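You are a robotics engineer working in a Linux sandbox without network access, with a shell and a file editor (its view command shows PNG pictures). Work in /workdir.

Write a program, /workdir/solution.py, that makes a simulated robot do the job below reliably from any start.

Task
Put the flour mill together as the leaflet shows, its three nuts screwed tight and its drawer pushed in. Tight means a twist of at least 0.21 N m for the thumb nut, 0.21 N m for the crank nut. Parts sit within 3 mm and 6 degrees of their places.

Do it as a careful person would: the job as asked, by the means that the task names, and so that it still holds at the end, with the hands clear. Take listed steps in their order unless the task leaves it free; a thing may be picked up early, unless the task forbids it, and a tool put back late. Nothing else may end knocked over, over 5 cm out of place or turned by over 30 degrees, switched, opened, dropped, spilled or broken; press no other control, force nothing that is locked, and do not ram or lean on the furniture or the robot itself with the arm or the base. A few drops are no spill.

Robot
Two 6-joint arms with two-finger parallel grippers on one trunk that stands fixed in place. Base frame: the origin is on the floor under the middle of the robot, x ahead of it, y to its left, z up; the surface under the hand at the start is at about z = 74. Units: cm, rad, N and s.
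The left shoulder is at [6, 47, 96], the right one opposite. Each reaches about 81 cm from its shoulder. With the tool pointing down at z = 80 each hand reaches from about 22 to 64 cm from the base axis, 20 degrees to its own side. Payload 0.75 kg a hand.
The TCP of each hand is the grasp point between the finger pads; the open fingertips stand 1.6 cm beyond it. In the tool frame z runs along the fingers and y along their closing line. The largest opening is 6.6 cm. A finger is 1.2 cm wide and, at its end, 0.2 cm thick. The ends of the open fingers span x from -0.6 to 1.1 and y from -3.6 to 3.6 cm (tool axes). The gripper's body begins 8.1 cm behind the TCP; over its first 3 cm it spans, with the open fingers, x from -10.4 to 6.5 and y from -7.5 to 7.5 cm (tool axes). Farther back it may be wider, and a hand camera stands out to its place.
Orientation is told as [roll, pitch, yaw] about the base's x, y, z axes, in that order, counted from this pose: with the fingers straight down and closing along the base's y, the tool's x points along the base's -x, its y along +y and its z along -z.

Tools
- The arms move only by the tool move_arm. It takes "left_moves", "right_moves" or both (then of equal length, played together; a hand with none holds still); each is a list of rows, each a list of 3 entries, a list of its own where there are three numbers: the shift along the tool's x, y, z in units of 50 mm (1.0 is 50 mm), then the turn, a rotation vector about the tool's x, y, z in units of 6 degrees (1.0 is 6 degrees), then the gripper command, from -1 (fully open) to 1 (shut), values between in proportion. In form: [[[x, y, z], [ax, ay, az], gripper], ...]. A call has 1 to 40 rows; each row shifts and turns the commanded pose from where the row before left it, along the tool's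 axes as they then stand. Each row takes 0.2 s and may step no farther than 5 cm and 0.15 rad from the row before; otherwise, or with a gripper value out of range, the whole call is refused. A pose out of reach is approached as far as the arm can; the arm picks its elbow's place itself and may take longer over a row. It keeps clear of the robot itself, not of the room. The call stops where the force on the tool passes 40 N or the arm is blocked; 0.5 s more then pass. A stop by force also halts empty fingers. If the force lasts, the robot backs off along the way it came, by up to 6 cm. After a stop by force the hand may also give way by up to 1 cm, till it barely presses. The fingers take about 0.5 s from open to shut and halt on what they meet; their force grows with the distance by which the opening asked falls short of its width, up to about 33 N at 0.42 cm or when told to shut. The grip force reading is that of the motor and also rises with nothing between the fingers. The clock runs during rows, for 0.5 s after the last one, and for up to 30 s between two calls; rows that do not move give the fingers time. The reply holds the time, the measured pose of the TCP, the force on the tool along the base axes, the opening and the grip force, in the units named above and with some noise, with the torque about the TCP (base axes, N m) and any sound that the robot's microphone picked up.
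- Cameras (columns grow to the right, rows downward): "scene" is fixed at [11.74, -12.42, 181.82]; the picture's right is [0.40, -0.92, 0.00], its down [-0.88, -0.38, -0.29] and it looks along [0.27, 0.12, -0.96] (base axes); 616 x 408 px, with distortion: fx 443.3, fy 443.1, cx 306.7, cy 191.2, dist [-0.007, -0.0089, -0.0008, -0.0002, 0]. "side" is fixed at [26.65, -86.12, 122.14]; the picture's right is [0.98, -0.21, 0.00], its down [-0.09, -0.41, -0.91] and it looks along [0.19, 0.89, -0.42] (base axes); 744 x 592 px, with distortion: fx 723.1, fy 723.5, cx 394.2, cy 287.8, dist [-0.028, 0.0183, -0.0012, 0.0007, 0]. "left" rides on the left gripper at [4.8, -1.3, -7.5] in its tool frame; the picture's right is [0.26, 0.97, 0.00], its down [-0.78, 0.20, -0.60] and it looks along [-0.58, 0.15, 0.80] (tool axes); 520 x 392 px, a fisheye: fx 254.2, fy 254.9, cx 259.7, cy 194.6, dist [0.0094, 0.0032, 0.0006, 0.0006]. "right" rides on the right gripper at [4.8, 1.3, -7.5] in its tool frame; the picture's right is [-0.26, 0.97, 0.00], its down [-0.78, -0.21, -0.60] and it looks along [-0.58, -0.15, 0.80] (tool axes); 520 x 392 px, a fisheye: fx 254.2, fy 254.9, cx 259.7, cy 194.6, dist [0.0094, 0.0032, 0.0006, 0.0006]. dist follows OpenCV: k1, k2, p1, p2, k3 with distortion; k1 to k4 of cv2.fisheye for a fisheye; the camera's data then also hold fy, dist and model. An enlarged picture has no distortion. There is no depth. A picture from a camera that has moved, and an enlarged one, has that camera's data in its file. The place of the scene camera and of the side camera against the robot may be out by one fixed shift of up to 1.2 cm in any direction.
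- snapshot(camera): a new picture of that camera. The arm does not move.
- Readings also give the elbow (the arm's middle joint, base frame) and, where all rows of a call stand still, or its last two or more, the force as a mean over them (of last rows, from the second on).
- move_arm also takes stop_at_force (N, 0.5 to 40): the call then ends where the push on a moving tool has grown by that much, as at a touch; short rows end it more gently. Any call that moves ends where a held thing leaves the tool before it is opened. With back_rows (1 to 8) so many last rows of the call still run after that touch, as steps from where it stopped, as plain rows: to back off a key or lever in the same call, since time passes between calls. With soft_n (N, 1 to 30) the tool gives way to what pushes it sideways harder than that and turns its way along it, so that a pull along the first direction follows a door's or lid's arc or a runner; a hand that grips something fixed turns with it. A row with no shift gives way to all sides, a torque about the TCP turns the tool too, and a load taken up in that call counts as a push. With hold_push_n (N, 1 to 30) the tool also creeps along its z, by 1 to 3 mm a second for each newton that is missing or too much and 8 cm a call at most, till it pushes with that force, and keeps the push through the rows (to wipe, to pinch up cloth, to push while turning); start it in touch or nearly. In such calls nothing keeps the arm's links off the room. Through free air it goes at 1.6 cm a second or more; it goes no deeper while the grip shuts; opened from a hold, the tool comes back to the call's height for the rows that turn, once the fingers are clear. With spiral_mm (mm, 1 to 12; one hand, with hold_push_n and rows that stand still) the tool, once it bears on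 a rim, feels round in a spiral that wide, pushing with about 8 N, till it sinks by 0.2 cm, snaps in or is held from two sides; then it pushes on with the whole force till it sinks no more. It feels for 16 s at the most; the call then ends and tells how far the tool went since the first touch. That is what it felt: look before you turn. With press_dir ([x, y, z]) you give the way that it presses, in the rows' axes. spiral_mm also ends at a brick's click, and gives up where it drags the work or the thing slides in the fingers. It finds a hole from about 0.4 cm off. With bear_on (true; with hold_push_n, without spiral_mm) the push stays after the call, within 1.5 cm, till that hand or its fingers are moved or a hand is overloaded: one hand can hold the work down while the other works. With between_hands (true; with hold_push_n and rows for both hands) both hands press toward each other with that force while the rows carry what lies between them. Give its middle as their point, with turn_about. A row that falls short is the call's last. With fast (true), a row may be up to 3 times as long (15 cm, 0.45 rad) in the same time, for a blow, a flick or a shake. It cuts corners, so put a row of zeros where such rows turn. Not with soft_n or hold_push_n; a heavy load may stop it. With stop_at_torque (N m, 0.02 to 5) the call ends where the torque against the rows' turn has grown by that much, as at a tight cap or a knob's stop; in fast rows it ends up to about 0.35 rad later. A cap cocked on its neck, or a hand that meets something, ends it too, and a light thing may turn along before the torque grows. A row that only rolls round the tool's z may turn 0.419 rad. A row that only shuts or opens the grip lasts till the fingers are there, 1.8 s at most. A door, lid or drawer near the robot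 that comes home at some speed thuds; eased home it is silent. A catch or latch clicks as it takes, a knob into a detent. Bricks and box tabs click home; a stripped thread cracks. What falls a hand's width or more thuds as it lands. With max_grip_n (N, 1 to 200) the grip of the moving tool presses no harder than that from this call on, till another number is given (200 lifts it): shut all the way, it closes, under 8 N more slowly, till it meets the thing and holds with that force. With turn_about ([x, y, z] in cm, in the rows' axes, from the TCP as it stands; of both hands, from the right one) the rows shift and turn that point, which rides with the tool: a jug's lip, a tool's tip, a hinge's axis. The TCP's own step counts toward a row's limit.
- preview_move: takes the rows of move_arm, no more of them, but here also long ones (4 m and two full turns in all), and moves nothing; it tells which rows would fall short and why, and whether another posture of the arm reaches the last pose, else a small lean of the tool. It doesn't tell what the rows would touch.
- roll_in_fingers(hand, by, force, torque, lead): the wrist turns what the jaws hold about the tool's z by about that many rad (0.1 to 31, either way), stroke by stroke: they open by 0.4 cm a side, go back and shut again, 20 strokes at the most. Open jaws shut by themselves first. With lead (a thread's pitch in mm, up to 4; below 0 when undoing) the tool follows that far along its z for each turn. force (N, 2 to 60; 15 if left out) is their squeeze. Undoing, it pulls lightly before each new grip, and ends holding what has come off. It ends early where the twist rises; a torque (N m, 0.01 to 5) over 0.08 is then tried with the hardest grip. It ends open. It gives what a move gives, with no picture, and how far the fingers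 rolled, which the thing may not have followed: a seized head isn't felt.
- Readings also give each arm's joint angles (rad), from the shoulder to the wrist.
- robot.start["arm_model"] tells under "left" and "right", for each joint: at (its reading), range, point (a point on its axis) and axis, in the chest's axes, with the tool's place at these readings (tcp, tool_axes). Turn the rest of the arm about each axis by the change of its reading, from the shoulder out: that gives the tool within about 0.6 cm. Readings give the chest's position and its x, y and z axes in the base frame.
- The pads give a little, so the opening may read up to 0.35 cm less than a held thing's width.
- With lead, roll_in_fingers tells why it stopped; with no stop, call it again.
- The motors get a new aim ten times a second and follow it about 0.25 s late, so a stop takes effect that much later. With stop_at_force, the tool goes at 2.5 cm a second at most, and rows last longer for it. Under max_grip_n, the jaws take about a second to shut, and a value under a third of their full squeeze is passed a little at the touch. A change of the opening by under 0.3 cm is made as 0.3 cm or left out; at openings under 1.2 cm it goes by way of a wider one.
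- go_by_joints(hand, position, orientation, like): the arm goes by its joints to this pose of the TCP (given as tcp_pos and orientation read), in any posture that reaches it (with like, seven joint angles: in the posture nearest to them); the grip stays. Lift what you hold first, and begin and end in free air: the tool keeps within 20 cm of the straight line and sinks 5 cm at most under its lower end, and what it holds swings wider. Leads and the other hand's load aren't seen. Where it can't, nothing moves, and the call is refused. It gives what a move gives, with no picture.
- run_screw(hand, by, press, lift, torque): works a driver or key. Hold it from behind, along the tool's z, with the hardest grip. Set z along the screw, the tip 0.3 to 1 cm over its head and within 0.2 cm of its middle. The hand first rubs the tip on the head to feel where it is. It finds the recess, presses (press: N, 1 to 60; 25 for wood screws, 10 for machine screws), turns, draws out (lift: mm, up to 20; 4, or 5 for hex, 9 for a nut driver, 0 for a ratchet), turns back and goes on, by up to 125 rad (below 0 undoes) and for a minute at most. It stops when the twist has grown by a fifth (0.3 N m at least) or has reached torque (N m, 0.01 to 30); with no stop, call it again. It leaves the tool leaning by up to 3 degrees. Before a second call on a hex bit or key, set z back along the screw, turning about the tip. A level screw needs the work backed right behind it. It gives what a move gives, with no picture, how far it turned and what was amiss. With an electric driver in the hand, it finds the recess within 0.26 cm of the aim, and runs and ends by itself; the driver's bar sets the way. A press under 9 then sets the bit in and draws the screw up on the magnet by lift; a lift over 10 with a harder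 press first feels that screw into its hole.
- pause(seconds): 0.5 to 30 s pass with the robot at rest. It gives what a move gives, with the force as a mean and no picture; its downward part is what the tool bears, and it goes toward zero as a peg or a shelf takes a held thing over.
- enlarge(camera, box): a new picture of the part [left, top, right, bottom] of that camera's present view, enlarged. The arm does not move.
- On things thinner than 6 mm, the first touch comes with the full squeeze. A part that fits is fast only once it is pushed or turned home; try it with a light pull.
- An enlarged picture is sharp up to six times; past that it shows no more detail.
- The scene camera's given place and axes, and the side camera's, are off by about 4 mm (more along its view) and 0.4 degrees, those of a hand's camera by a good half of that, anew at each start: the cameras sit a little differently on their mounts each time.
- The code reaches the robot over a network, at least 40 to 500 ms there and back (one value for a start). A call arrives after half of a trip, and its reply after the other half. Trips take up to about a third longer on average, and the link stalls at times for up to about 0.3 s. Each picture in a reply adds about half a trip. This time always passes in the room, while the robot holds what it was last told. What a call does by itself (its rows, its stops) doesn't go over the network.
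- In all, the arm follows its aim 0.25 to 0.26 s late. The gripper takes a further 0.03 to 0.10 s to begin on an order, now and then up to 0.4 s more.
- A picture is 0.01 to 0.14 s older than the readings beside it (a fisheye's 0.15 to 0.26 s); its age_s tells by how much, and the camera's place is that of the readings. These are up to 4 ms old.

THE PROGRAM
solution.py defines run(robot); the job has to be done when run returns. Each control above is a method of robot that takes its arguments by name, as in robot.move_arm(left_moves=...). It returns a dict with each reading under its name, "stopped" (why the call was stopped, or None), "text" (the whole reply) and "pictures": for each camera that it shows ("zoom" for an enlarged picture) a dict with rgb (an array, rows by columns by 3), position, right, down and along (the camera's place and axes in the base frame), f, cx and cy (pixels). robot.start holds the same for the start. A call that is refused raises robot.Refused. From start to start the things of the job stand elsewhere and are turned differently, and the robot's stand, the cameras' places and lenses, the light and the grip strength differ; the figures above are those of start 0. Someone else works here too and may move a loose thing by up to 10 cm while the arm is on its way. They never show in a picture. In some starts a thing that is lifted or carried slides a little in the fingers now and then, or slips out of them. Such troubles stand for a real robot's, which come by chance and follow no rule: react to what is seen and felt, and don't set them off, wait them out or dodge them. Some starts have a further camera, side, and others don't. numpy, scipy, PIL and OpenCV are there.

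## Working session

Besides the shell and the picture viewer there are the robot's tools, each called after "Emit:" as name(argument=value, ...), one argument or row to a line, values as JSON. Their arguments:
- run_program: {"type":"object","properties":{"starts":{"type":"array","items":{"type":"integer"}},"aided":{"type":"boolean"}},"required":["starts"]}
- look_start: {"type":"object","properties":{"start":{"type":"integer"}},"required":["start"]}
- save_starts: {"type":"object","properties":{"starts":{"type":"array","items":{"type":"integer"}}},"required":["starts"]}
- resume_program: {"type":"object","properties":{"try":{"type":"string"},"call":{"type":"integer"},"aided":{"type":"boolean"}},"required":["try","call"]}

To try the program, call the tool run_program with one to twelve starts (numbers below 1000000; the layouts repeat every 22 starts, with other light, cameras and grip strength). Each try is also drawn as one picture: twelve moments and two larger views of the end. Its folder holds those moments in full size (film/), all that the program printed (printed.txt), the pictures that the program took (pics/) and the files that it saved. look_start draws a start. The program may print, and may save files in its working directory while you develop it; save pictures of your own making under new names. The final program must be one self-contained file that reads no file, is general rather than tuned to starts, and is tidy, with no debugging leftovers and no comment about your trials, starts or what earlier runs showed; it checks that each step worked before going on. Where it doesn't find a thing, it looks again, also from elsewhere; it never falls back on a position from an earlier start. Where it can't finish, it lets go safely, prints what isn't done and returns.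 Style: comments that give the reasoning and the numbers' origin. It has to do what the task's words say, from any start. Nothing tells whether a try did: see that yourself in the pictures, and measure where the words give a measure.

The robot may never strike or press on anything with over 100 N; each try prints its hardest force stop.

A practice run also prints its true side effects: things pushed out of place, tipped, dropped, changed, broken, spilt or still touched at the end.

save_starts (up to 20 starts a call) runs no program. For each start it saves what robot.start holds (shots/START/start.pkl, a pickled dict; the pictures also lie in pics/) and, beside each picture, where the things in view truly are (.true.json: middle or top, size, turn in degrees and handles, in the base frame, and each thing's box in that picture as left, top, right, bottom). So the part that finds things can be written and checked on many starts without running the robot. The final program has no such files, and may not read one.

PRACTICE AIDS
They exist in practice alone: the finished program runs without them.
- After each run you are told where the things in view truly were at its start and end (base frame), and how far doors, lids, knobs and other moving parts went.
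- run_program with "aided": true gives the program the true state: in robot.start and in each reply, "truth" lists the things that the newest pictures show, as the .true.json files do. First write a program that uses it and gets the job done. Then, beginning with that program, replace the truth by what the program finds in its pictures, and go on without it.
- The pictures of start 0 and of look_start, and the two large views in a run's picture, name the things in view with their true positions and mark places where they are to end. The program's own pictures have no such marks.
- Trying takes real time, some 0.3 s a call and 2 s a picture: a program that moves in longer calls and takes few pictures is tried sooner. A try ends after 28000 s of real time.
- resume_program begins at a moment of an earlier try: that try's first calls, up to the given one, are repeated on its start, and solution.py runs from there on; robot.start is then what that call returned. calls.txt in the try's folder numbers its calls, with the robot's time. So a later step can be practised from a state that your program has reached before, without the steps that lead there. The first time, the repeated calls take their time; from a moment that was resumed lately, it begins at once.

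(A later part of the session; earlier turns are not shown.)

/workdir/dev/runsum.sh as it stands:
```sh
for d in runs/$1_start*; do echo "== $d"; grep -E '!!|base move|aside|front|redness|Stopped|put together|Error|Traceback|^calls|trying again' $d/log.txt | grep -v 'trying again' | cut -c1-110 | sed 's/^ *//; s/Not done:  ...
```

```bash
cd /workdir; wc -l src/*.py; ls runs | tail -30; sh dev/runsum.sh 050 | head -150
```

```text
   135 src/10_math.py
   117 src/20_mesh.py
   193 src/30_vision.py
   159 src/40_shapes.py
    89 src/45_belief.py
   292 src/50_arm.py
   230 src/60_world.py
   124 src/70_paths.py
   129 src/75_parts.py
   230 src/80_hands.py
   321 src/81_find.py
   153 src/82_plan.py
   131 src/85_nuts.py
   149 src/87_crank.py
   154 src/88_base.py
   243 src/90_job.py
  2849 total
048_start1
048_start10
048_start2
048_start3
048_start4
048_start5
048_start6
048_start7
048_start8
048_start9
049_start44
049_start45
049_start47
049_start50
049_start51
049_start52
049_start53
049_start57
050_start68
050_start70
050_start71
050_start76
050_start77
050_start78
050_start80
050_start81
050_start82
050_start85
050_start86
050_start87
== runs/050_start68
front 26.5 fence -58.9 None;redness -1.0 nan nan;redness 1.0 0.023 0.308;redness 1.0 -0.00 0.346;aside burr [37. 3.] 45;aside spacer [37. 3.] 0;!! the left arm was stopped: stopped in row 5 (left hand): the held thing left the tool; the commanded pose is;!! the left arm was stopped: stopped in row 6 (left hand): the held thing left the tool; the commanded pose is;aside thumb nut [37. 6.] 0;!! the crank is not home call 728 clock 1026.9;!! the crank is not home call 728 clock 1026.9;aside drawer [34.01 6. ] 112;The mill is put together.;calls 876 clock 1263.6 cpu 121;
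== runs/050_start70
front 31.5 fence -44.9 -54.92236015003719;redness -1.0 nan nan;redness 1.0 0.052 0.429;redness 1.0 -0.02 0.318;base move 3.6 1.0 [ 50.99 5.59 -104.63] [];!! the left arm was stopped: stopped in row 3 (left hand): the arm was blocked; the commanded pose is now the ;redness 1.0 nan nan;redness -1.0 0.053 0.418;redness -1.0 -0.02 0.288;base move 2.8 1.0 [ 50.43 6.36 -74.84] [];!! the base does not slide call 114 clock 181.1;redness 1.0 nan nan;redness -1.0 0.051 0.374;redness -1.0 -0.02 0.353;base move 1.6 1.0 [ 49.57 6.65 -94.94] [];!! the spacer is not seen in its place call 397 clock 536.4;!! the spacer is not where it was call 431 clock 560.2;aside crank [34. 4.89] -90;The mill is put together.;calls 892 clock 1167.4 cpu 149;
== runs/050_start71
front 45 fence -64.0 None;redness -1.0 nan nan;redness 1.0 -0.00 0.331;redness 1.0 -0.03 0.331;base move 1.9 1.0 [ 45.7 -9.94 -76.54] [];aside bushing [28. -3.] 0;aside housing [ 43. -42.] 45;aside spacer [34. -9.] 0;aside bridge [31. -9.] 112;aside thumb nut [34. -3.] 0;The mill is put together.;calls 849 clock 1189.0 cpu 156;
== runs/050_start76
front 31.0 fence -65.6 None;redness -1.0 -0.02 0.079;redness 1.0 0.322 0.280;redness 1.0 0.366 0.344;base move 37.9 2.6 [43.62 -4.36 54.5 ] [43.42 -8.18 27.92] ['thumb nut'];aside thumb nut [ 34. -18.] 0;base move 25.9 1.1 [45.51 -7.2 21.42] [];base move 20.0 1.0 [47.94 -6.72 8.15] [];aside bridge [34. 9.] 90;!! the thumb nut does not go on call 785 clock 980.5;!! the drawer does not go home call 948 clock 1175.1;!! the drawer does not go home call 971 clock 1202.0;!! the drawer does not go home call 996 clock 1230.4;!! the drawer does not go home call 1020 clock 1258.0;!! the drawer does not go home call 1043 clock 1284.1;!! the drawer does not go home call 1068 clock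 1312.4;Stopped: the drawer does not go home. at drawer;calls 1070 clock 1319.5 cpu 153;
== runs/050_start77
front 30.5 fence -56.3 -68.8256209865817;redness 1.0 -0.01 0.370;redness 1.0 -0.00 0.361;redness 1.0 0.035 0.411;base move 4.4 1.5 [ 50.97 -5.52 -89.21] ['thumb nut'];aside thumb nut [ 40. -12.] 0;aside burr [37. 0.] 23;aside housing [ 37. -30.] 135;aside spacer [40. -6.] 0;!! the left arm was stopped: stopped in row 3 (left hand): the held thing left the tool; the commanded pose is;!! no hand can get at the bridge call 519 clock 876.8;!! no hand can get at the bridge call 520 clock 886.2;!! no hand can get at the bridge call 520 clock 886.2;!! no hand can get at the bridge call 520 clock 886.2;!! no hand can get at the bridge call 520 clock 886.2;!! no hand can get at the bridge call 520 clock 886.2;Stopped: no hand can get at the bridge. at bridge;calls 521 clock 921.6 cpu 145;
== runs/050_start78
front 34.0 fence -46.0 -52.983910063793225;redness 1.0 0.061 0.441;redness 1.0 0.040 0.408;redness 1.0 0.023 0.402;base move 7.6 1.4 [ 55.07 -0.51 -110.57] ['crank'];aside crank [ 53.51 -13.87] 158;!! the left arm was stopped: stopped in row 3 (left hand): the arm was blocked; the commanded pose is now the ;redness -1.0 0.064 0.420;redness -1.0 0.043 0.429;redness -1.0 0.019 0.328;base move 2.2 1.0 [ 54.21 1.21 -115.14] [];aside housing [37. -6.] 90;aside bridge [ 37. -12.] 90;!! no hand can get at the crank call 669 clock 989.6;!! no hand can get at the crank call 669 clock 989.6;!! no hand can get at the crank call 669 clock 989.6;!! no hand can get at the crank call 669 clock 989.6;!! no hand can get at the crank call 669 clock 989.6;!! no hand can get at the crank call 669 clock 989.6;Stopped: no hand can get at the crank. at crank;calls 670 clock 997.5 cpu 107;
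== runs/050_start80
front 25.5 fence -57.8 None;redness -1.0 0.074 0.051;redness 1.0 0.016 0.264;redness 1.0 -0.03 0.268;aside housing [ 31. -21.] 90;aside spacer [28. 0.] 0;!! the left arm was stopped: stopped in row 5 (left hand): the held thing left the tool; the commanded pose is;!! the right arm was stopped: stopped in row 5 (right hand): the held thing left the tool; the commanded pose ;The mill is put together.;calls 785 clock 1045.6 cpu 112;
== runs/050_start81
front 34.0 fence -50.9 -57.86176296288453;redness 1.0 0.008 0.402;redness 1.0 -0.00 0.357;redness 1.0 0.036 0.428;aside housing [ 43. -15.] 45;aside housing [40. 15.] 112;aside spacer [ 37. -12.] 0;aside crank [40. 7.89] -90;The mill is put together.;calls 730 clock 943.4 cpu 104;
== runs/050_start82
front 31.0 fence -57.5 -72.53249118824259;redness -1.0 nan nan;redness 1.0 0.024 0.319;redness 1.0 -0.01 0.384;base move 7.3 2.9 [ 48.9 -13.14 -66.54] [ 45.12 -10.25 -99.77] ['thumb nut'];aside thumb nut [34. 18.] 0;base move 4.3 1.5 [ 44.86 -10.3 -102.23] ['thumb nut'];aside thumb nut [ 34. -12.] 0;!! the thumb nut is not where it was call 127 clock 224.7;redness 1.0 0.333 0.314;redness -1.0 0.026 0.061;redness -1.0 -0.01 0.397;base move 4.4 1.1 [ 45.2 -10.15 -102.36] [];aside burr [37. 3.] 45;!! the right arm was stopped: stopped in row 5 (right hand): the held thing left the tool; the commanded pose ;!! the right arm was stopped: stopped in row 22 (right hand): the held thing left the tool; the commanded pose;aside housing [ 40. -24.] 0;!! the housing is not where it was call 482 clock 684.6;aside housing [37. 6.] 90;!! the housing is not where it was call 531 clock 741.5;aside housing [37. 6.] 90;!! the housing is not where it was call 580 clock 798.5;aside housing [37. 6.] 90;!! the housing is not where it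 was call 629 clock 856.4;aside housing [37. 6.] 90;!! the housing is not where it was call 661 clock 892.5;Stopped: the housing is not where it was. at burr housing;calls 662 clock 898.9 cpu 224;
== runs/050_start85
front 36.0 fence -43.2 -52.189967625550366;redness -1.0 nan nan;redness 1.0 -0.00 0.379;redness 1.0 -0.01 0.348;base move 10.1 2.0 [ 52.97 1.09 -122.93] ['thumb nut', 'hopper'];aside hopper [ 52. -24.] 0;!! the hopper is not where it was call 53 clock 90.2;redness 1.0 nan nan;redness -1.0 -0.01 0.372;redness -1.0 -0.02 0.347;base move 9.8 1.6 [ 52.89 1.04 -122.55] ['thumb nut'];aside thumb nut [46. -9.] 0;!! the left arm was stopped: stopped in row 3 (left hand): the arm was blocked; the commanded pose is now the ;redness 1.0 nan nan;redness -1.0 0.0 0.385;redness -1.0 -0.02 0.354;base move 9.2 1.2 [ 54.06 1.95 -116.91] [];!! the left arm was stopped: stopped in row 3 (left hand): the arm was blocked; the commanded pose is now the ;redness 1.0 nan nan;redness -1.0 -0.01 0.381;redness -1.0 -0.02 0.346;base move 9.0 1.2 [ 53.9 1.66 -117.36] [];!! the left arm was stopped: stopped in row 3 (left hand): the arm was blocked; the commanded pose is now the ;redness 1.0 nan nan;redness -1.0 -0.00 0.378;redness -1.0 -0.02 0.320;base move 8.8 1.1 [ 54.51 2.3 -114.3 ] [];!! the left arm was stopped: stopped in row 3 (left hand): the arm was blocked; the commanded pose is now the ;redness 1.0 nan nan;redness -1.0 0.0 0.389;redness -1.0 -0.01 0.326;base move 8.4 1.1 [ 54.3 1.72 -114.62] [];!! the left arm was stopped: stopped in row 3 (left hand): the arm was blocked; the commanded pose is now the ;Stopped: the left arm was stopped: stopped in row 3 (left hand): the arm was blocked; the commanded pose is no;calls 341 clock 463.0 cpu 102;
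== runs/050_start86
front 35.5 fence -55.1 -59.64661892210583;redness -1.0 nan nan;redness 1.0 0.014 0.369;redness 1.0 -0.00 0.318;aside housing [ 55. -15.] 68;aside thumb nut [ 43. -18.] 0;aside housing [43. 0.] 90;aside spacer [43. 0.] 0;aside crank [36.54 5.54] 45;The mill is put together.;calls 782 clock 1033.5 cpu 113;
== runs/050_start87
front 25.5 fence -51.8 None;redness -1.0 nan nan;redness 1.0 0.008 0.313;redness 1.0 -0.00 0.337;aside bushing [43. 6.] 0;aside burr [34. 0.] 23;aside spacer [43. 3.] 0;!! the hopper is not where it was call 381 clock 631.0;aside bridge [31. -3.] 112;The mill is put together.;calls 770 clock 1234.9 cpu 106;
```

```bash
cd /workdir; cat src/90_job.py src/88_base.py
```

```text
# ---------------------------------------------------------------------------
# The job
# ---------------------------------------------------------------------------

# The leaflet's steps. seat: the part's foot in the base's axes, from the heights of what lies under it;
# gates: how far above that it meets the tip of a stud, a shoulder or a hole; low: where the hand lets go.
# lead: how far before the first gate its way begins; the drawer's is short, or the hand would meet the shelf.
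Step = collections.namedtuple("Step", "name kind seat gates low lead", defaults=(0.0, 2.5))
STEPS = [
    Step("lower bushing", "bushing", (0, 0, 5.75), [1.05]),
    Step("spindle", "spindle", (0, 0, 5.85), [1.8]),
    Step("cone burr", "burr", (0, 0, 8.2), [13.15, 2.45]),
    Step("burr housing", "housing", (0, 0, PLATE_TOP), [12.2]),
    Step("first spacer", "spacer", (STUD_X, 0, 7.56), [11.44]),
    Step("second spacer", "spacer", (-STUD_X, 0, 7.56), [11.44]),
    Step("hopper", "hopper", (0, 0, 10.72), [10.6, 0.68]),
    Step("bridge", "bridge", (0, 0, 16.36), [5.0, 2.64]),
    Step("upper bushing", "bushing", (0, 0, 16.31), [5.04, 1.05]),
    Step("first thumb nut", "thumb nut", (-STUD_X, 0, 17.36), [1.64], 0.65),
    Step("second thumb nut", "thumb nut", (STUD_X, 0, 17.36), [1.64], 0.65),
    Step("crank", "crank", (0, 0, CRANK_FOOT), [3.05, 1.77]),
    Step("crank nut", "crank nut", (0, 0, 20.3), [1.05], 0.65),
    Step("drawer", "drawer", (0, -2.16, 1.2), [9.5], 4.2, 1.2),
]
TRIES = 6


class Fitting:
    """One step of the leaflet, with what is known about it from one try to the next."""

    def __init__(self, world, step):
        self.world, self.step = world, step
        self.thing = self.way = None
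        self.on = False
        self.axes = pose(R=rot((math.pi / 2, 0, 0))) if step.kind == "drawer" else np.eye(4)
        self.fold = {"crank": 4, "crank nut": ROUND}.get(step.kind, KINDS[step.kind].fold)

    @property
    def seat(self):
        world, yaw = self.world, 0.0
        if self.step.kind == "spindle":  # its square is set so that either hand can bring the crank straight on
            left, right = (apply(inverse(world.base.pose), arm.shoulder) for arm in world.arms)
            yaw = np.angle(sum(np.exp(4j * math.atan2(y, x)) for x, y, _ in (left, right))) / 4
        elif self.step.kind in ("burr", "crank"):
            yaw = yaw_of(world.all("spindle")[0].local)
        return flat(*self.step.seat, yaw)

    @property
    def course(self):
        """The pose at which the hand lets go, and the shift from there to where the way begins."""
        frame, step = self.world.base.pose @ self.seat, self.step
        out = (frame @ self.axes)[:3, 2]
        return shifted(frame, step.low * out), (step.gates[0] + step.lead - step.low) * out

    def choose(self):
        """Of two like parts, the one that is easier to bring; the one on this stud's side is preferred."""
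        world = self.world
        loose = [thing for thing in world.all(self.step.kind) if thing.parent is None]
        if len(loose) == 1:
            return loose[0]
        there = both(world, loose[0], *self.course)

        def worth(thing):
            plan = best_plan(both(world, thing, thing.pose), there)
            aside = apply(inverse(world.base.pose), thing.pose[:3, 3])[0]
            return (plan.ease if plan else -20) + 0.01 * self.step.seat[0] * aside
        return max(loose, key=worth)

    def way_for(self, arm, turn):
        # The drawer has 0.4 cm of room above it; it is carried in at half of that.
        return Way(self.world, arm, raised(spun(self.seat, turn), 0.2 * (self.step.kind == "drawer")), self.axes)

    def take_up(self):
        """Get the part into a hand, and onto its way."""
        world, thing, gate = self.world, self.thing, self.step.gates[0]
        if thing.parent is world.base:    # it is stuck on its way
            here = both(world, thing, thing.pose, 0 * UP)
            plan = best_plan(here, here)
            if not plan:
                raise Trouble(f"no hand can get at the {thing.kind}")
            take(world, thing, plan, 0 * UP)
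            now = yaw_of(inverse(world.base.pose @ self.seat) @ thing.pose)
            self.way = self.way_for(plan.arm, now - wrap(now, 2 * math.pi / self.fold))
            return
        if thing.parent is not None and not self.way.is_open(self.step.low, gate + self.step.lead):
            lay_by(world, thing.parent)    # it has slid, and needs a new hold
        if thing.parent is None:
            self.way = self.way_for(*fetch(world, thing, *self.course, self.fold))
        self.way.approach(gate, self.step.lead)
        if not self.way.is_open(self.step.low, gate + 1.0):
            raise Trouble(f"the {thing.kind} has slid in the fingers")

    def put_on(self):
        world, thing, step = self.world, self.thing, self.step
        self.take_up()
        way = self.way
        pass_gates(way, step.gates)
        if "nut" in step.kind:   # it stops where its thread takes
            way.sink(step.low - 0.1, 0.5, 3.0)
        else:
            work_down(way, step.low + 0.25, 1.5, 6.0)
            way.go(step.low - 0.1, push=2.0 * (step.low == 0))
        note('   seat', way.offset[:3], way.offset[3:] / DEG)
        if not let_go(world, way.arm, world.base):
            thing.known = False
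            raise Trouble(f"the {thing.kind} is not seen in its place")
        self.check()

    def check(self):
        """The part is to sit within 3 mm and 6 degrees; once seen there, it is known to rest on its seat."""
        thing, step = self.thing, self.step
        x, y, height = apply(inverse(self.seat @ self.axes), thing.local[:3, 3])
        note('   check', step.name, round(x, 2), round(y, 2), round(height, 2), round(lean_of(thing.local) / DEG, 1), round(yaw_of(thing.local) / DEG))
        if math.hypot(x, y) > 0.5 or lean_of(thing.local) > 8 * DEG or height > step.low + (0.5 if step.low else 0.25):
            raise Trouble(f"the {thing.kind} is not home")
        place = apply(self.seat @ self.axes, (0, 0, height if step.low else 0))
        thing.reset(self.world.base, flat(*place, yaw_of(thing.local)), sigmas(0.03, (0.25, 0.25, 2)))
        if step.kind == "crank":
            seat_crank(self.world, thing, yaw_of(thing.local), 2)
        self.on = True

    def secure(self):
        world, thing, kind = self.world, self.thing, self.step.kind
        if kind == "thumb nut":
            tighten_thumb_nut(world, thing, self.seat)
        elif kind == "crank nut":
            tighten_crank_nut(world, thing, self.seat)
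        elif kind == "drawer":
            push_drawer(world, thing, self.seat)
        if "nut" in kind:
            thing.local = self.seat
        if kind not in ("spindle", "crank"):     # these two go on turning
            world.absorb(thing)

    def sort_out(self):
        """After a mishap: get the hands free of the work, and learn where the part is now."""
        world, thing, way = self.world, self.thing, self.way
        for arm in world.arms:
            if arm.held and holds_still(world, arm):
                if way and way.arm is arm and norm(way.offset[:2]) < 1.5 and way.height < self.step.gates[0] + 1.0:
                    way.aside = np.zeros(3)
                    way.go(self.step.gates[0] + 1.5)
                continue
            if arm.held:
                arm.held.hang_on(None)
                arm.held.known, arm.held = False, None
            get_clear(world, arm)
        if thing and not thing.known and way and not self.on:
            self.seek_on_way()

    def seek_on_way(self):
        """A part that left the fingers over its place has slid down to its seat, or to one of its gates."""
        world, thing, way = self.world, self.thing, self.way
        for name in (way.arm.side, "side", "scene"):
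            for height in [self.step.low] + self.step.gates if name in world.cameras else []:
                thing.reset(world.base, way.seat @ self.axes @ pose(height * UP) @ inverse(self.axes), SLID[0])
                if world.look(name, thing, SLID[1:]) and thing.support > 0.45:
                    thing.known = True
                    return
        thing.hang_on(None)

    def attempt(self):
        find_all(self.world)
        if not self.thing or self.thing.parent is None:
            self.thing = self.choose()
        if not self.on and self.thing.parent is self.world.base:
            with contextlib.suppress(Trouble):
                self.check()
        if not self.on:
            self.put_on()
        self.secure()


def holds_still(world, arm):
    """Whatever keeps the fingers apart is still between them, however it has slid."""
    arm.grip(0)
    if arm.gap < 0.15:
        return False
    world.look(arm.side, arm.held, [(2.5 ** 2) * slip for slip in map(arm.held.wander, slips(arm))], 2.0)
    return True


def get_clear(world, arm):
    """Open an empty hand, and draw it back from whatever it is near."""
    if arm.opening == 0:
        arm.grip(arm.gap + 1.5)
    if Space(world, arm).hand_room(arm.pose, arm.q, arm.gap) < 1.0:
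        arm.follow(arm.line(raised(backed(arm.pose, 3.0), 0.5), 0.6), free=False)


def keep_at(name, attempt, sort_out):
    for left in range(TRIES - 1, -1, -1):
        try:
            if left < TRIES - 1:
                sort_out()
            return attempt()
        except Trouble as trouble:
            if not left:
                raise
            print(f"{name}: {trouble}; trying again")


def prepare(world):
    """Fold the arms away, out of the cameras' view, and learn how the hands' cameras sit."""
    for arm in world.arms:
        arm.rest()
        arm.follow(joint_line(arm.q, arm.need(rest_pose(arm))))     # up and outward, over everything
        world.set_camera(arm)


def leave(world):
    """Set down whatever is still in a hand, and take the hands away."""
    for arm in world.arms:
        with contextlib.suppress(Trouble):
            if arm.held:
                lay_by(world, arm)
        with contextlib.suppress(Trouble):
            if not arm.held:
                get_clear(world, arm)
                park(world, arm)


def run(robot):
    world, to_do = World(robot), list(STEPS)

    def all_clear():
        for arm in world.arms:
            get_clear(world, arm)
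        find_all(world)

    try:
        prepare(world)
        keep_at("base", lambda: (find_all(world), get_bearings(world), place_base(world)), all_clear)
        while to_do:
            note('#####', to_do[0].name, world)
            fitting = Fitting(world, to_do[0])
            keep_at(to_do[0].name, fitting.attempt, fitting.sort_out)
            to_do.pop(0)
        keep_at("crank", lambda: turn_crank(world, world.all("crank")[0], 0.0, 2.5 * DEG), all_clear)
        print("The mill is put together.")
    except Trouble as trouble:
        print(f"Stopped: {trouble}. Not done: {', '.join(step.name for step in to_do) or 'aligning the crank'}.")
    leave(world)
# ---------------------------------------------------------------------------
# Moving the base. It is too heavy to lift, but slides when led by a stud.
# ---------------------------------------------------------------------------

STUD_WIDTH, STUD_HOLDS = 0.65, pinches((0, 0, PLATE_TOP + 2.5), (42, 35, 50))
FOOT = np.array(block(np.linspace(-8.5, 8.5, 18), np.linspace(-6.2, 6.2, 13), (0,)))
RUN_IN = np.array(block((-4, 0, 4), np.linspace(-22, -7, 6), (0,)))     # the drawer's
# The steps that leave the wrist the least choice: where it may be, in the base's axes, and how far
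# from a shoulder that may lie (cm, seen from above) with the elbow still bent by half a radian.
WRISTS = [([(0, 14.9, 0), (0, -14.9, 0)], 55.8),      # housing
          ([(14.6, 0, 0), (-14.6, 0, 0)], 55.8),      # bridge
          ([(STUD_X, 0, 0)], 70.0), ([(-STUD_X, 0, 0)], 70.0),     # spacers, from any side
          ([(0, -20, 0)], 57.0)]                      # drawer


def footprint(thing):
    """The thing seen from above, as far as it is lower than the base's top."""
    cloud = apply(thing.pose, thing.cloud)
    return cKDTree(cloud[cloud[:, 2] < TABLE + 8, :2])


def crowds(outline, points, room):
    return outline.query(points[:, :2], distance_upper_bound=room)[0].min() < room


def awkwardness(world, T, fixtures):
    """How badly the base stands at T: mostly the cm by which the work lies beyond easy reach."""
    shoulders = np.array([arm.shoulder[:2] for arm in world.arms])

    def far(points):
        return np.linalg.norm(apply(T, points)[:, None, :2] - shoulders, axis=2)

    over = sum(max(0.0, far(points).min() - most) for points, most in WRISTS)
    over += np.maximum(far([(0, 0, 0)]) - 69.5, 0).sum()     # the crank's nut takes both hands
    over += 2 * max(0.0, SHELF_X + 1 - apply(T, (0, -24.3, 0))[0])     # the hand's camera, as it brings the drawer
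    return over + 20 * any(crowds(outline, apply(T, RUN_IN), 1.5) for outline in fixtures)


@functools.lru_cache(None)
def base_moves():
    """The moves in the base's own axes: (poses, the holds that can lead it so).

    One stud is led at a set angle to the studs' line; the other follows like a bicycle's rear wheel.
    The pads would slip, so the stud has to go the way they close.
    """
    moves = []
    for side in (-1, 1):
        hands = {name: (shifted(hand, (side * STUD_X, 0, 0)), toll) for name, (hand, toll) in STUD_HOLDS.items()}
        hands = [hands[name] for name in clear_of(base_mesh(), hands, 4.0)]
        for steer in np.arange(-120, 121, 30) * DEG:
            motion = side * np.array([math.cos(steer), math.sin(steer), 0])
            stud = pose((side * STUD_X, 0, 0))
            step = stud @ flat(*1.5 * motion, 1.5 * math.sin(steer) / (2 * STUD_X)) @ inverse(stud)
            fit = [(hand, toll + 8 * (1 - abs(hand[:3, 1] @ motion))) for hand, toll in hands if abs(hand[:3, 1] @ motion) > 0.85]
            moves += [([np.linalg.matrix_power(step, k) for k in range(count + 1)], fit) for count in (2, 3, 4, 5, 6, 8, 10)]
    return moves


def stud_hold(room, path, hands):
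    """The best (ease, arm, hand) to lead the base along, or None."""
    plans = []
    for space, (hand, toll) in itertools.product(room.values(), hands):
        worth = ease(space, [backed(path[-1] @ hand, 3.0), backed(path[0] @ hand, HOVER)] + [T @ hand for T in path], 4.0)
        if worth is not None and worth > -2.5:
            plans.append((worth - toll, space.arm, hand))
    return max(plans, key=lambda plan: plan[0], default=None)


def next_move(world):
    """The first of the one or two moves that help most for their trouble: (path, holds, the parts in the way), or None."""
    base, moves = world.base, base_moves()
    loose = {t: footprint(t) for t in world.things if KINDS[t.kind].holds and t.pose[2, 3] < TABLE + 0.2}
    fixtures = [footprint(t) for t in world.things if t.kind in ("board", "leaflet")]
    room, now = spaces(world, base, *loose), awkwardness(world, base.pose, fixtures)

    def toll(k):
        return 0.8 + 0.05 * len(moves[k][0])

    @functools.lru_cache(None)
    def end(chain):
        return end(chain[:-1]) @ moves[chain[-1]][0][-1] if chain else base.pose

    @functools.lru_cache(None)
    def in_the_way(chain):
        """The parts that the last move of the chain would meet; None if it cannot be made."""
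        path = [end(chain[:-1]) @ T for T in moves[chain[-1]][0]]
        swept = np.concatenate([apply(T, FOOT) for T in path[1:]])
        if world.on_table(swept[:, :2]) and not any(crowds(outline, swept, 0.8) for outline in fixtures):
            if stud_hold(room, path, moves[chain[-1]][1]):
                return frozenset(t for t, outline in loose.items() if crowds(outline, swept, 0.8))
        return None

    firsts = [(k,) for k in range(len(moves)) if now > 1.0 and in_the_way((k,)) is not None]
    chains = firsts + [first + (k,) for first in firsts for k in range(len(moves))]
    best = now, None
    for cost, chain in sorted((awkwardness(world, end(chain), fixtures) + sum(map(toll, chain)), chain) for chain in chains):
        if cost < best[0] and in_the_way(chain) is not None:
            best = min(best, (cost + 0.4 * len(in_the_way(chain[:1]) | in_the_way(chain)), chain), key=lambda pair: pair[0])
    if best[1] is None:
        return None
    note('base move', round(now, 1), round(best[0], 1), *[np.r_[end(best[1][:k + 1])[:2, 3], yaw_of(end(best[1][:k + 1])) / DEG] for k in range(len(best[1]))], [t.kind for t in in_the_way(best[1][:1])])
    poses, hands = moves[best[1][0]]
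    keep_off = [apply(end(best[1][:k]) @ T, FOOT) for k, move in enumerate(best[1]) for T in moves[move][0]]
    return [base.pose @ T for T in poses], hands, in_the_way(best[1][:1]), keep_off


def lead(arm, before, after, push):
    """Take the gripped stud from one pose of the hand to the next. Returns the push (N) that this took."""
    forward = unit(apply(after, PAD) - apply(before, PAD))
    while push < 30 and has_width(arm, STUD_WIDTH):
        arm.follow(arm.line(after, 0.6), False, push * forward, PAD)
        behind = arm.miss(after, PAD)[:3] @ forward
        note('   drag', round(push), round(behind, 2), arm.gap, arm.reply[arm.side + "_ft_force"])
        push += float(np.clip(3 * behind, -3, 4))
        if behind < 0.8:
            return push
    raise Trouble("the base does not slide")


def drag(world, arm, hand, path):
    """Lead the base along, as far as the arm gets; then find it anew."""
    base = world.base
    park(world, world.other(arm))
    reach_for(world, arm, base, hand, 4.0)
    shut_on(arm, base, STUD_WIDTH)
    path, push = [base.pose @ inverse(path[0]) @ T for T in path], 4.0
    try:
        for before, after in zip(path, path[1:]):
            if arm.angles_for(after @ hand, 0.05) is None:
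                break
            push = lead(arm, before @ hand, after @ hand, push)
            base.reset(None, after, PUSHED[1])
    finally:
        arm.relax()
        withdraw(arm, 4.0)
        park(world, arm)
        base.known = False
    find_all(world)


def place_base(world):
    """Where the base stands too far off for one arm, or with its opening turned away, move it first."""
    for _ in range(5):
        move = next_move(world)
        if not move:
            return
        path, hands, in_the_way, keep_off = move
        for thing in sorted(in_the_way, key=lambda thing: -thing.mesh.middle[2]):
            while crowds(footprint(thing), np.concatenate(keep_off), 0.8):
                set_aside(world, thing, keep_off)
        plan = stud_hold(spaces(world, world.base), path, hands)
        if not plan:
            raise Trouble("no hand can get at the base's studs")
        drag(world, *plan[1:], path)
```

```bash
cd /workdir; cat src/45_belief.py src/50_arm.py
```

```text
# ---------------------------------------------------------------------------
# Belief: one Kalman filter over the poses of parts and cameras and over the
# arms' hidden errors. Whatever a picture shows thus also improves the rest.
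# ---------------------------------------------------------------------------

class Belief:
    def __init__(self):
        self.cov = np.zeros((0, 0))
        self.owners = []

    def add(self, owner, spread):
        index = np.arange(len(self.cov), len(self.cov) + len(spread))
        self.cov = np.pad(self.cov, (0, len(spread)))
        self.cov[index, index] = np.square(spread)
        self.owners.append((owner, index))
        return index

    def forget(self, index, spread):
        self.cov[index] = self.cov[:, index] = 0
        self.cov[index, index] = np.square(spread)

    def update(self, slopes, surprise, noise):
        shared = self.cov @ slopes.T
        gain = np.linalg.solve(slopes @ shared + noise, shared.T).T
        self.cov = self.cov - gain @ shared.T
        self.cov = (self.cov + self.cov.T) / 2
        change = gain @ surprise
        for owner, index in self.owners:
            owner.nudge(change[index])


class Frame:
    """An uncertain pose that rides on its parent, or stands in the room."""

    def __init__(self, belief, parent, local, spread):
        self.belief, self.parent, self.local = belief, parent, local
        self.index = belief.add(self, spread)

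    @property
    def pose(self):
        return self.parent.pose @ self.local if self.parent else self.local

    def slopes(self):
        """The twist of this frame for each of the belief's errors."""
        if self.parent:
            J = adjoint(inverse(self.local)) @ self.parent.slopes()
        else:
            J = np.zeros((6, len(self.belief.cov)))
        J[:, self.index] += np.eye(6)
        return J

    def seen_from(self, other):
        """This frame's pose in the other's axes, and its slopes."""
        T = inverse(other.pose) @ self.pose
        return T, self.slopes() - adjoint(inverse(T)) @ other.slopes()

    def nudge(self, change):
        self.local = self.local @ twist(change)

    def wander(self, spread):
        """The covariance of a move whose spread is given in the room's axes; or already as a covariance."""
        if np.ndim(spread) == 2:
            return spread
        A = np.kron(np.eye(2), self.pose[:3, :3].T)
        return A @ np.diag(np.square(spread)) @ A.T

    def loosen(self, spread):
        """Allow for an unseen move."""
        self.belief.cov[np.ix_(self.index, self.index)] += self.wander(spread)

    def relabel(self, turn):
        """Take axes that are turned about z: a symmetric part looks the same in them."""
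        self.local = spun(self.local, turn)
        self._carry(adjoint(flat(0, 0, 0, -turn)) @ np.eye(len(self.belief.cov))[self.index])

    def reset(self, parent, local, spread):
        self.parent, self.local = parent, local
        self.belief.forget(self.index, spread)

    def hang_on(self, parent):
        """From now on ride on this parent, or stand in the room."""
        self.local, J = self.seen_from(parent) if parent else (self.pose, self.slopes())
        self.parent = parent
        self._carry(J)

    def _carry(self, slopes):
        A = np.eye(len(self.belief.cov))
        A[self.index] = slopes
        self.belief.cov = A @ self.belief.cov @ A.T
# ---------------------------------------------------------------------------
# An arm. Its angles here are: waist (azimuth), upper arm (from the vertical),
# elbow's bend, forearm's roll, wrist's bend and the tool's roll.
# ---------------------------------------------------------------------------

# Links, the upper arm's crook and the joints' ranges are those of robot.start["arm_model"].
LINKS, CROOK = np.array([30.585, 30.0, 19.973]), 0.197
# Elbow and wrist keep a little bent: stretched out they could not take up the sag.
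LEAST = np.array([-2.9, -1.5, 0.25, -2.9, 0.25, -2.95])
MOST = np.array([2.9, 1.38, 2.8, 2.9, 2.13, 2.95])
# A joint stops short of its aim by its sag and its friction (rad, and rad per N m of weight).
SAG = np.array([0, 2.03, 1.65, 8.0, 2.0, 0]) / 1000
STICK = np.array([2.5, 4.6, 3.5, 2.3, 3.0, 2.3]) / 1000
STICK_BY_LOAD = np.array([0, 1.0, 0.55, 0, 0, 0]) / 1000
STIFFNESS = np.array([43, 265, 227, 10.4, 37, 10.4])       # N m per rad, from how the tool yields
# The hidden error: joint offsets, flex under weight, link lengths, shoulder, tool, and a rest
# that changes with the posture.
HIDDEN = np.concatenate([np.array([1.2, 0.8, 0.8, 2.5, 2.5, 3.0]) * DEG, [0.0005, 0.002, 0.005], [0.15, 0.15],
                         sigmas(0.4, 0.3), sigmas(0.04, 0.12), sigmas(0.07, 0.15)])


LATTICE = np.array(list(itertools.product(range(-3, 4), repeat=3)), float)


def turn_y(a):
    c, s = math.cos(a), math.sin(a)
    return np.array([[c, 0, s], [0, 1, 0], [-s, 0, c]])


def turn_z(a):
    c, s = math.cos(a), math.sin(a)
    return np.array([[c, -s, 0], [s, c, 0], [0, 0, 1]])


def chain(q, links=LINKS):
    """Seen from the shoulder: the tool's pose, and a point on each joint and its axis."""
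    waist = turn_z(q[0])
    forearm = waist @ turn_y(q[1] + q[2])
    rolled = forearm @ turn_z(q[3])
    R = rolled @ turn_y(q[4]) @ turn_z(q[5])
    elbow = links[0] * (waist @ turn_y(q[1]))[:, 2]
    wrist = elbow + links[1] * forearm[:, 2]
    return (pose(wrist + links[2] * R[:, 2], R), np.array([0 * UP, 0 * UP, elbow, wrist, wrist, wrist]),
            np.array([UP, waist[:, 1], waist[:, 1], forearm[:, 2], rolled[:, 1], R[:, 2]]))


def unchain(T, links=LINKS):
    """The angles for a pose seen from the shoulder, and how far it lies out of reach."""
    x, y, z = T[:3, 3] - links[2] * T[:3, 2]
    span = math.sqrt(x * x + y * y + z * z)
    bend = math.acos(min(1.0, max(-1.0, (span ** 2 - links[0] ** 2 - links[1] ** 2) / (2 * links[0] * links[1]))))
    upper = math.atan2(math.hypot(x, y), z) - math.atan2(links[1] * math.sin(bend), links[0] + links[1] * math.cos(bend))
    waist = math.atan2(y, x)
    R = (turn_z(waist) @ turn_y(upper + bend)).T @ T[:3, :3]
    q = [waist, upper, bend, math.atan2(R[1, 2], R[0, 2]), math.atan2(math.hypot(R[0, 2], R[1, 2]), R[2, 2]),
         math.atan2(R[2, 1], -R[2, 0])]
    return np.array(q), max(0.0, span - links[0] - links[1])


def joint_slopes(q, point=(0, 0, 0)):
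    """How each joint moves a point of the tool and turns the tool, in the room's axes."""
    T, points, axes = chain(q)
    return np.concatenate([np.cross(axes, apply(T, point) - points).T, axes.T])


def weight_torques(q):
    """N m on each joint from upper arm, forearm and hand, taken as three point masses (kg)."""
    T, points, axes = chain(q)
    torques = np.zeros(6)
    for mass, place, n in ((0.93, 0.74 * points[2], 2), (1.14, 0.47 * points[2] + 0.53 * points[3], 4),
                           (0.96, apply(T, (-2, 0, -10)), 6)):
        lever = place - points[:n]
        torques[:n] += 0.0981 * mass * (lever[:, 0] * axes[:n, 1] - lever[:, 1] * axes[:n, 0])
    return torques


def play(q):
    """The least and the most by which the commands can lead the joints without moving them."""
    torques = weight_torques(q)
    friction = STICK + STICK_BY_LOAD * np.abs(torques)
    return -SAG * torques - friction, -SAG * torques + friction


def link_mesh(q):
    """Upper arm and forearm as square beams, seen from the shoulder."""
    _, points, axes = chain(q)
    mesh = Mesh()
    for a, b in ((points[1], points[2]), (points[2], points[3])):
        across = np.array([axes[1], np.cross(unit(b - a), axes[1])])
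        mesh.hull([end + 4 * np.array(corner) @ across for end in (a, b + 4 * unit(b - a))
                   for corner in itertools.product((-1, 1), repeat=2)])
    return mesh


class Arm:
    """Knows where its tool truly is, and drives it there in spite of sag and friction."""

    def __init__(self, robot, belief, side):
        self.robot, self.belief, self.side = robot, belief, side
        self.sign = 1 if side == "left" else -1
        self.shoulder = np.array([6.0, 47.0 * self.sign, 96.0])
        self.hidden = np.zeros(len(HIDDEN))
        self.index = belief.add(self, HIDDEN)
        self.q = None
        self.take(robot.start)
        self.aim = self.q.copy()          # the angles that the motors aim at, as far as they can be told
        self.opening = WIDEST
        self.held = None
        self.moving = False
        self.palm = palm_mesh(-1.3 * self.sign)
        self.palm_cloud = self.palm.cloud(0.8)

    # --- what is known

    def take(self, reply):
        self.reply = reply
        self.gap = reply[self.side + "_finger_gap"]
        self.read(pose(reply[self.side + "_tcp_pos"], from_rpy(reply[self.side + "_orientation"])))

    def read(self, told):
        q = unchain(shifted(told, -self.shoulder))[0]
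        if self.q is not None:  # the farther the arm goes, the less of the unexplained error stays
            keep = math.exp(-norm(q - self.q) ** 1.5 / 0.5)
            rest, cov = self.index[-6:], self.belief.cov
            self.hidden[-6:] *= keep
            cov[rest] *= keep
            cov[:, rest] *= keep
            cov[rest, rest] += (1 - keep ** 2) * HIDDEN[-6:] ** 2
        self.q, self._pose = q, None

    def nudge(self, change):
        self.hidden += change
        self._pose = None

    def loosen(self, spread):
        self.belief.cov[self.index[-6:], self.index[-6:]] += np.square(spread)

    def _errors(self, q):
        h = self.hidden
        bent = h[:6].copy()
        bent[[1, 2, 4]] += h[6:9] * (weight_torques(q)[[1, 2, 4]] - (9, 5, 0))
        return bent, LINKS + (h[9], h[10], 0), pose(self.shoulder) @ twist(h[11:17]), twist(h[17:23] + h[23:])

    def pose_at(self, q):
        bent, links, shoulder, tool = self._errors(q)
        return shoulder @ chain(q + bent, links)[0] @ tool

    @property
    def pose(self):
        if self._pose is None:
            self._pose = self.pose_at(self.q)
        return self._pose

    def slopes(self):
        T, points, _ = chain(self.q + self.hidden[:6])
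        back = T[:3, :3].T
        joints = np.kron(np.eye(2), back) @ joint_slopes(self.q + self.hidden[:6])
        links = np.pad(back @ unit([points[2], points[3] - points[2]]).T, ((0, 3), (0, 0)))
        J = np.zeros((6, len(self.belief.cov)))
        J[:, self.index] = np.hstack([joints, joints[:, [1, 2, 4]] * (weight_torques(self.q)[[1, 2, 4]] - (9, 5, 0)),
                                      links, adjoint(inverse(T)), np.eye(6), np.eye(6)])
        return J

    def angles_for(self, T, slack=0.0):
        """The readings at which the tool truly has this pose, or None if they are out of range."""
        q = unchain(shifted(T, -self.shoulder))[0]
        bent, links, shoulder, tool = self._errors(q)
        q, beyond = unchain(inverse(shoulder) @ T @ inverse(tool), links)
        q = q - self._errors(q - bent)[0]
        return None if beyond or (q < LEAST - slack).any() or (q > MOST + slack).any() else q

    def need(self, T):
        q = self.angles_for(T, np.array([0.09, 0.09, 0.17, 0.09, 0.14, 0.09]))
        if q is None:
            raise Trouble(f"a pose is out of the {self.side} arm's reach")
        return q

    # --- moving

    def row(self, shift=(0, 0, 0), turn=(0, 0, 0)):
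        return [[float(v) / 5 for v in shift], [float(v) / (6 * DEG) for v in turn],
                float(np.clip(1 - 2 * self.opening / WIDEST, -1, 1))]

    def rows_to(self, aims):
        rows, here = [], chain(self.aim)[0]
        for aim in aims:
            goal = chain(aim)[0]
            whole = untwist(inverse(here) @ goal)
            for left in range(int(max(norm(whole[:3]) / 4.8, norm(whole[3:]) / 0.145)) + 1, 0, -1):
                step = between(here, goal, 1 / left)
                rows.append(self.row(*untwist(inverse(here) @ step).reshape(2, 3)))
                here = step
        self.aim = np.array(aims[-1])
        return rows

    def aims_for(self, path):
        """The commands that bring the joints along these angles; a joint that is to stay keeps its own."""
        aims, aim, before = [], self.aim, self.q
        for q in path:
            least, most = play(q)
            aim, before = np.where(q > before, q + most, np.where(q < before, q + least, aim)), q
            aims.append(aim)
        return aims

    def send(self, rows, **options):
        self.moving = True
        for first in range(0, len(rows), 40):
            self.take(self.robot.move_arm(**{self.side + "_moves": rows[first:first + 40]}, **options))
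            why = self.reply["stopped"]
            if why:
                self.rest()
                raise Trouble(f"the {self.side} arm was stopped: {why}")

    def settle(self):
        """A picture is up to 0.26 s older than its readings, so the arm has to have stood for that long."""
        if self.moving:
            self.moving = False
            self.take(self.robot.pause(seconds=0.5))
            self.loosen(sigmas(0.02, 0.05))

    def learn(self, before, expected, share):
        """In free air, joints that end elsewhere than expected tell where their motors truly aim."""
        self.aim = self.aim + share * (expected != before) * (self.q - expected)
        self.aim = np.clip(self.aim, *(self.q + edge for edge in play(self.q)))

    def follow(self, path, free=True, push=None, point=(0, 0, 0)):
        """Go along a list of angles, and push with this force (N, in the room's axes) at a point of the tool."""
        before, aims = self.q, self.aims_for(path)
        if push is not None:
            aims = [aim + push @ joint_slopes(q, point)[:3] / 100 / STIFFNESS for aim, q in zip(aims, path)]
        self.send(self.rows_to(aims))
        if free:
            self.learn(before, path[-1], 0.9)

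    def relax(self):
        """Take the push off, so that the hand does not spring forward as it opens."""
        self.send(self.rows_to([np.clip(self.aim, *(self.q + edge for edge in play(self.q)))]))

    def rest(self):
        """Command the pose at which the arm stands, after a call that left its command unknown."""
        self.aim = self.q + np.mean(play(self.q), 0)
        T = shifted(chain(self.aim)[0], self.shoulder)
        a = self.aim * (-self.sign, 1, 1, -self.sign, 1, -self.sign)
        self.take(self.robot.go_by_joints(hand=self.side, position=T[:3, 3].tolist(), orientation=to_rpy(T),
                                          like=[a[0], a[1] - CROOK, 0.0, a[2] + CROOK, a[3], a[4], a[5]]))

    def line(self, goal, step=1.0, start=None):
        """The angles along the straight way to a pose, `step` cm to a row."""
        start = self.pose if start is None else start
        whole = untwist(inverse(start) @ goal)
        n = int(max(norm(whole[:3]) / step, norm(whole[3:]) / (0.05 * step))) + 1
        return [self.need(between(start, goal, k / n)) for k in range(1, n + 1)]

    def miss(self, goal, point):
        """How far a point of the tool, and the tool's axes, are from the goal; in the room's axes."""
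        return np.concatenate([apply(goal, point) - apply(self.pose, point),
                               rot_vector(goal[:3, :3] @ self.pose[:3, :3].T)])

    def shift_rows(self, steps):
        """Rows that shift the command by these steps in the room, and do not turn it."""
        T = chain(self.aim)[0]
        self.aim = unchain(shifted(T, np.sum(steps, 0)))[0]
        return [self.row(step @ T[:3, :3]) for step in np.asarray(steps, float)]

    def inch(self, way, point, free=True):
        """Move a point of the tool a short way, to about 0.3 mm.

        The robot takes turns of the tool in steps of 0.01 rad, which throws the joints off by a
        millimetre or two. So this only shifts the command, by what the joints' friction calls for.
        Returns how far the point has stayed behind.
        """
        before, start = self.q, apply(self.pose, point)
        least, most = play(before)
        J = joint_slopes(before, point)[:3]
        by_shift = np.linalg.inv(joint_slopes(self.aim))[:, :3]
        best = np.array(way, float)
        for reach in (0.25, 0.12, 0.06, 0.03, 0.012):
            trials = best + reach * LATTICE
            aims = self.aim + trials @ by_shift.T
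            ends = np.clip(before, aims - most, aims - least)
            cost = (np.square(((ends - before) @ J.T - way) * (1, 1, 0.35)).sum(1)
                    + 0.002 * np.square(trials - way).sum(1))
            best, expected = trials[cost.argmin()], ends[cost.argmin()]
        n = int(norm(best) / 0.4) + 1
        self.send(self.shift_rows([best / n] * n))
        if free:
            self.learn(before, expected, 0.6)
        return start + J @ (expected - before) - apply(self.pose, point)

    def grip(self, opening, **options):
        self.opening = min(opening, WIDEST)
        self.send([self.row()] * 2, **options)
```

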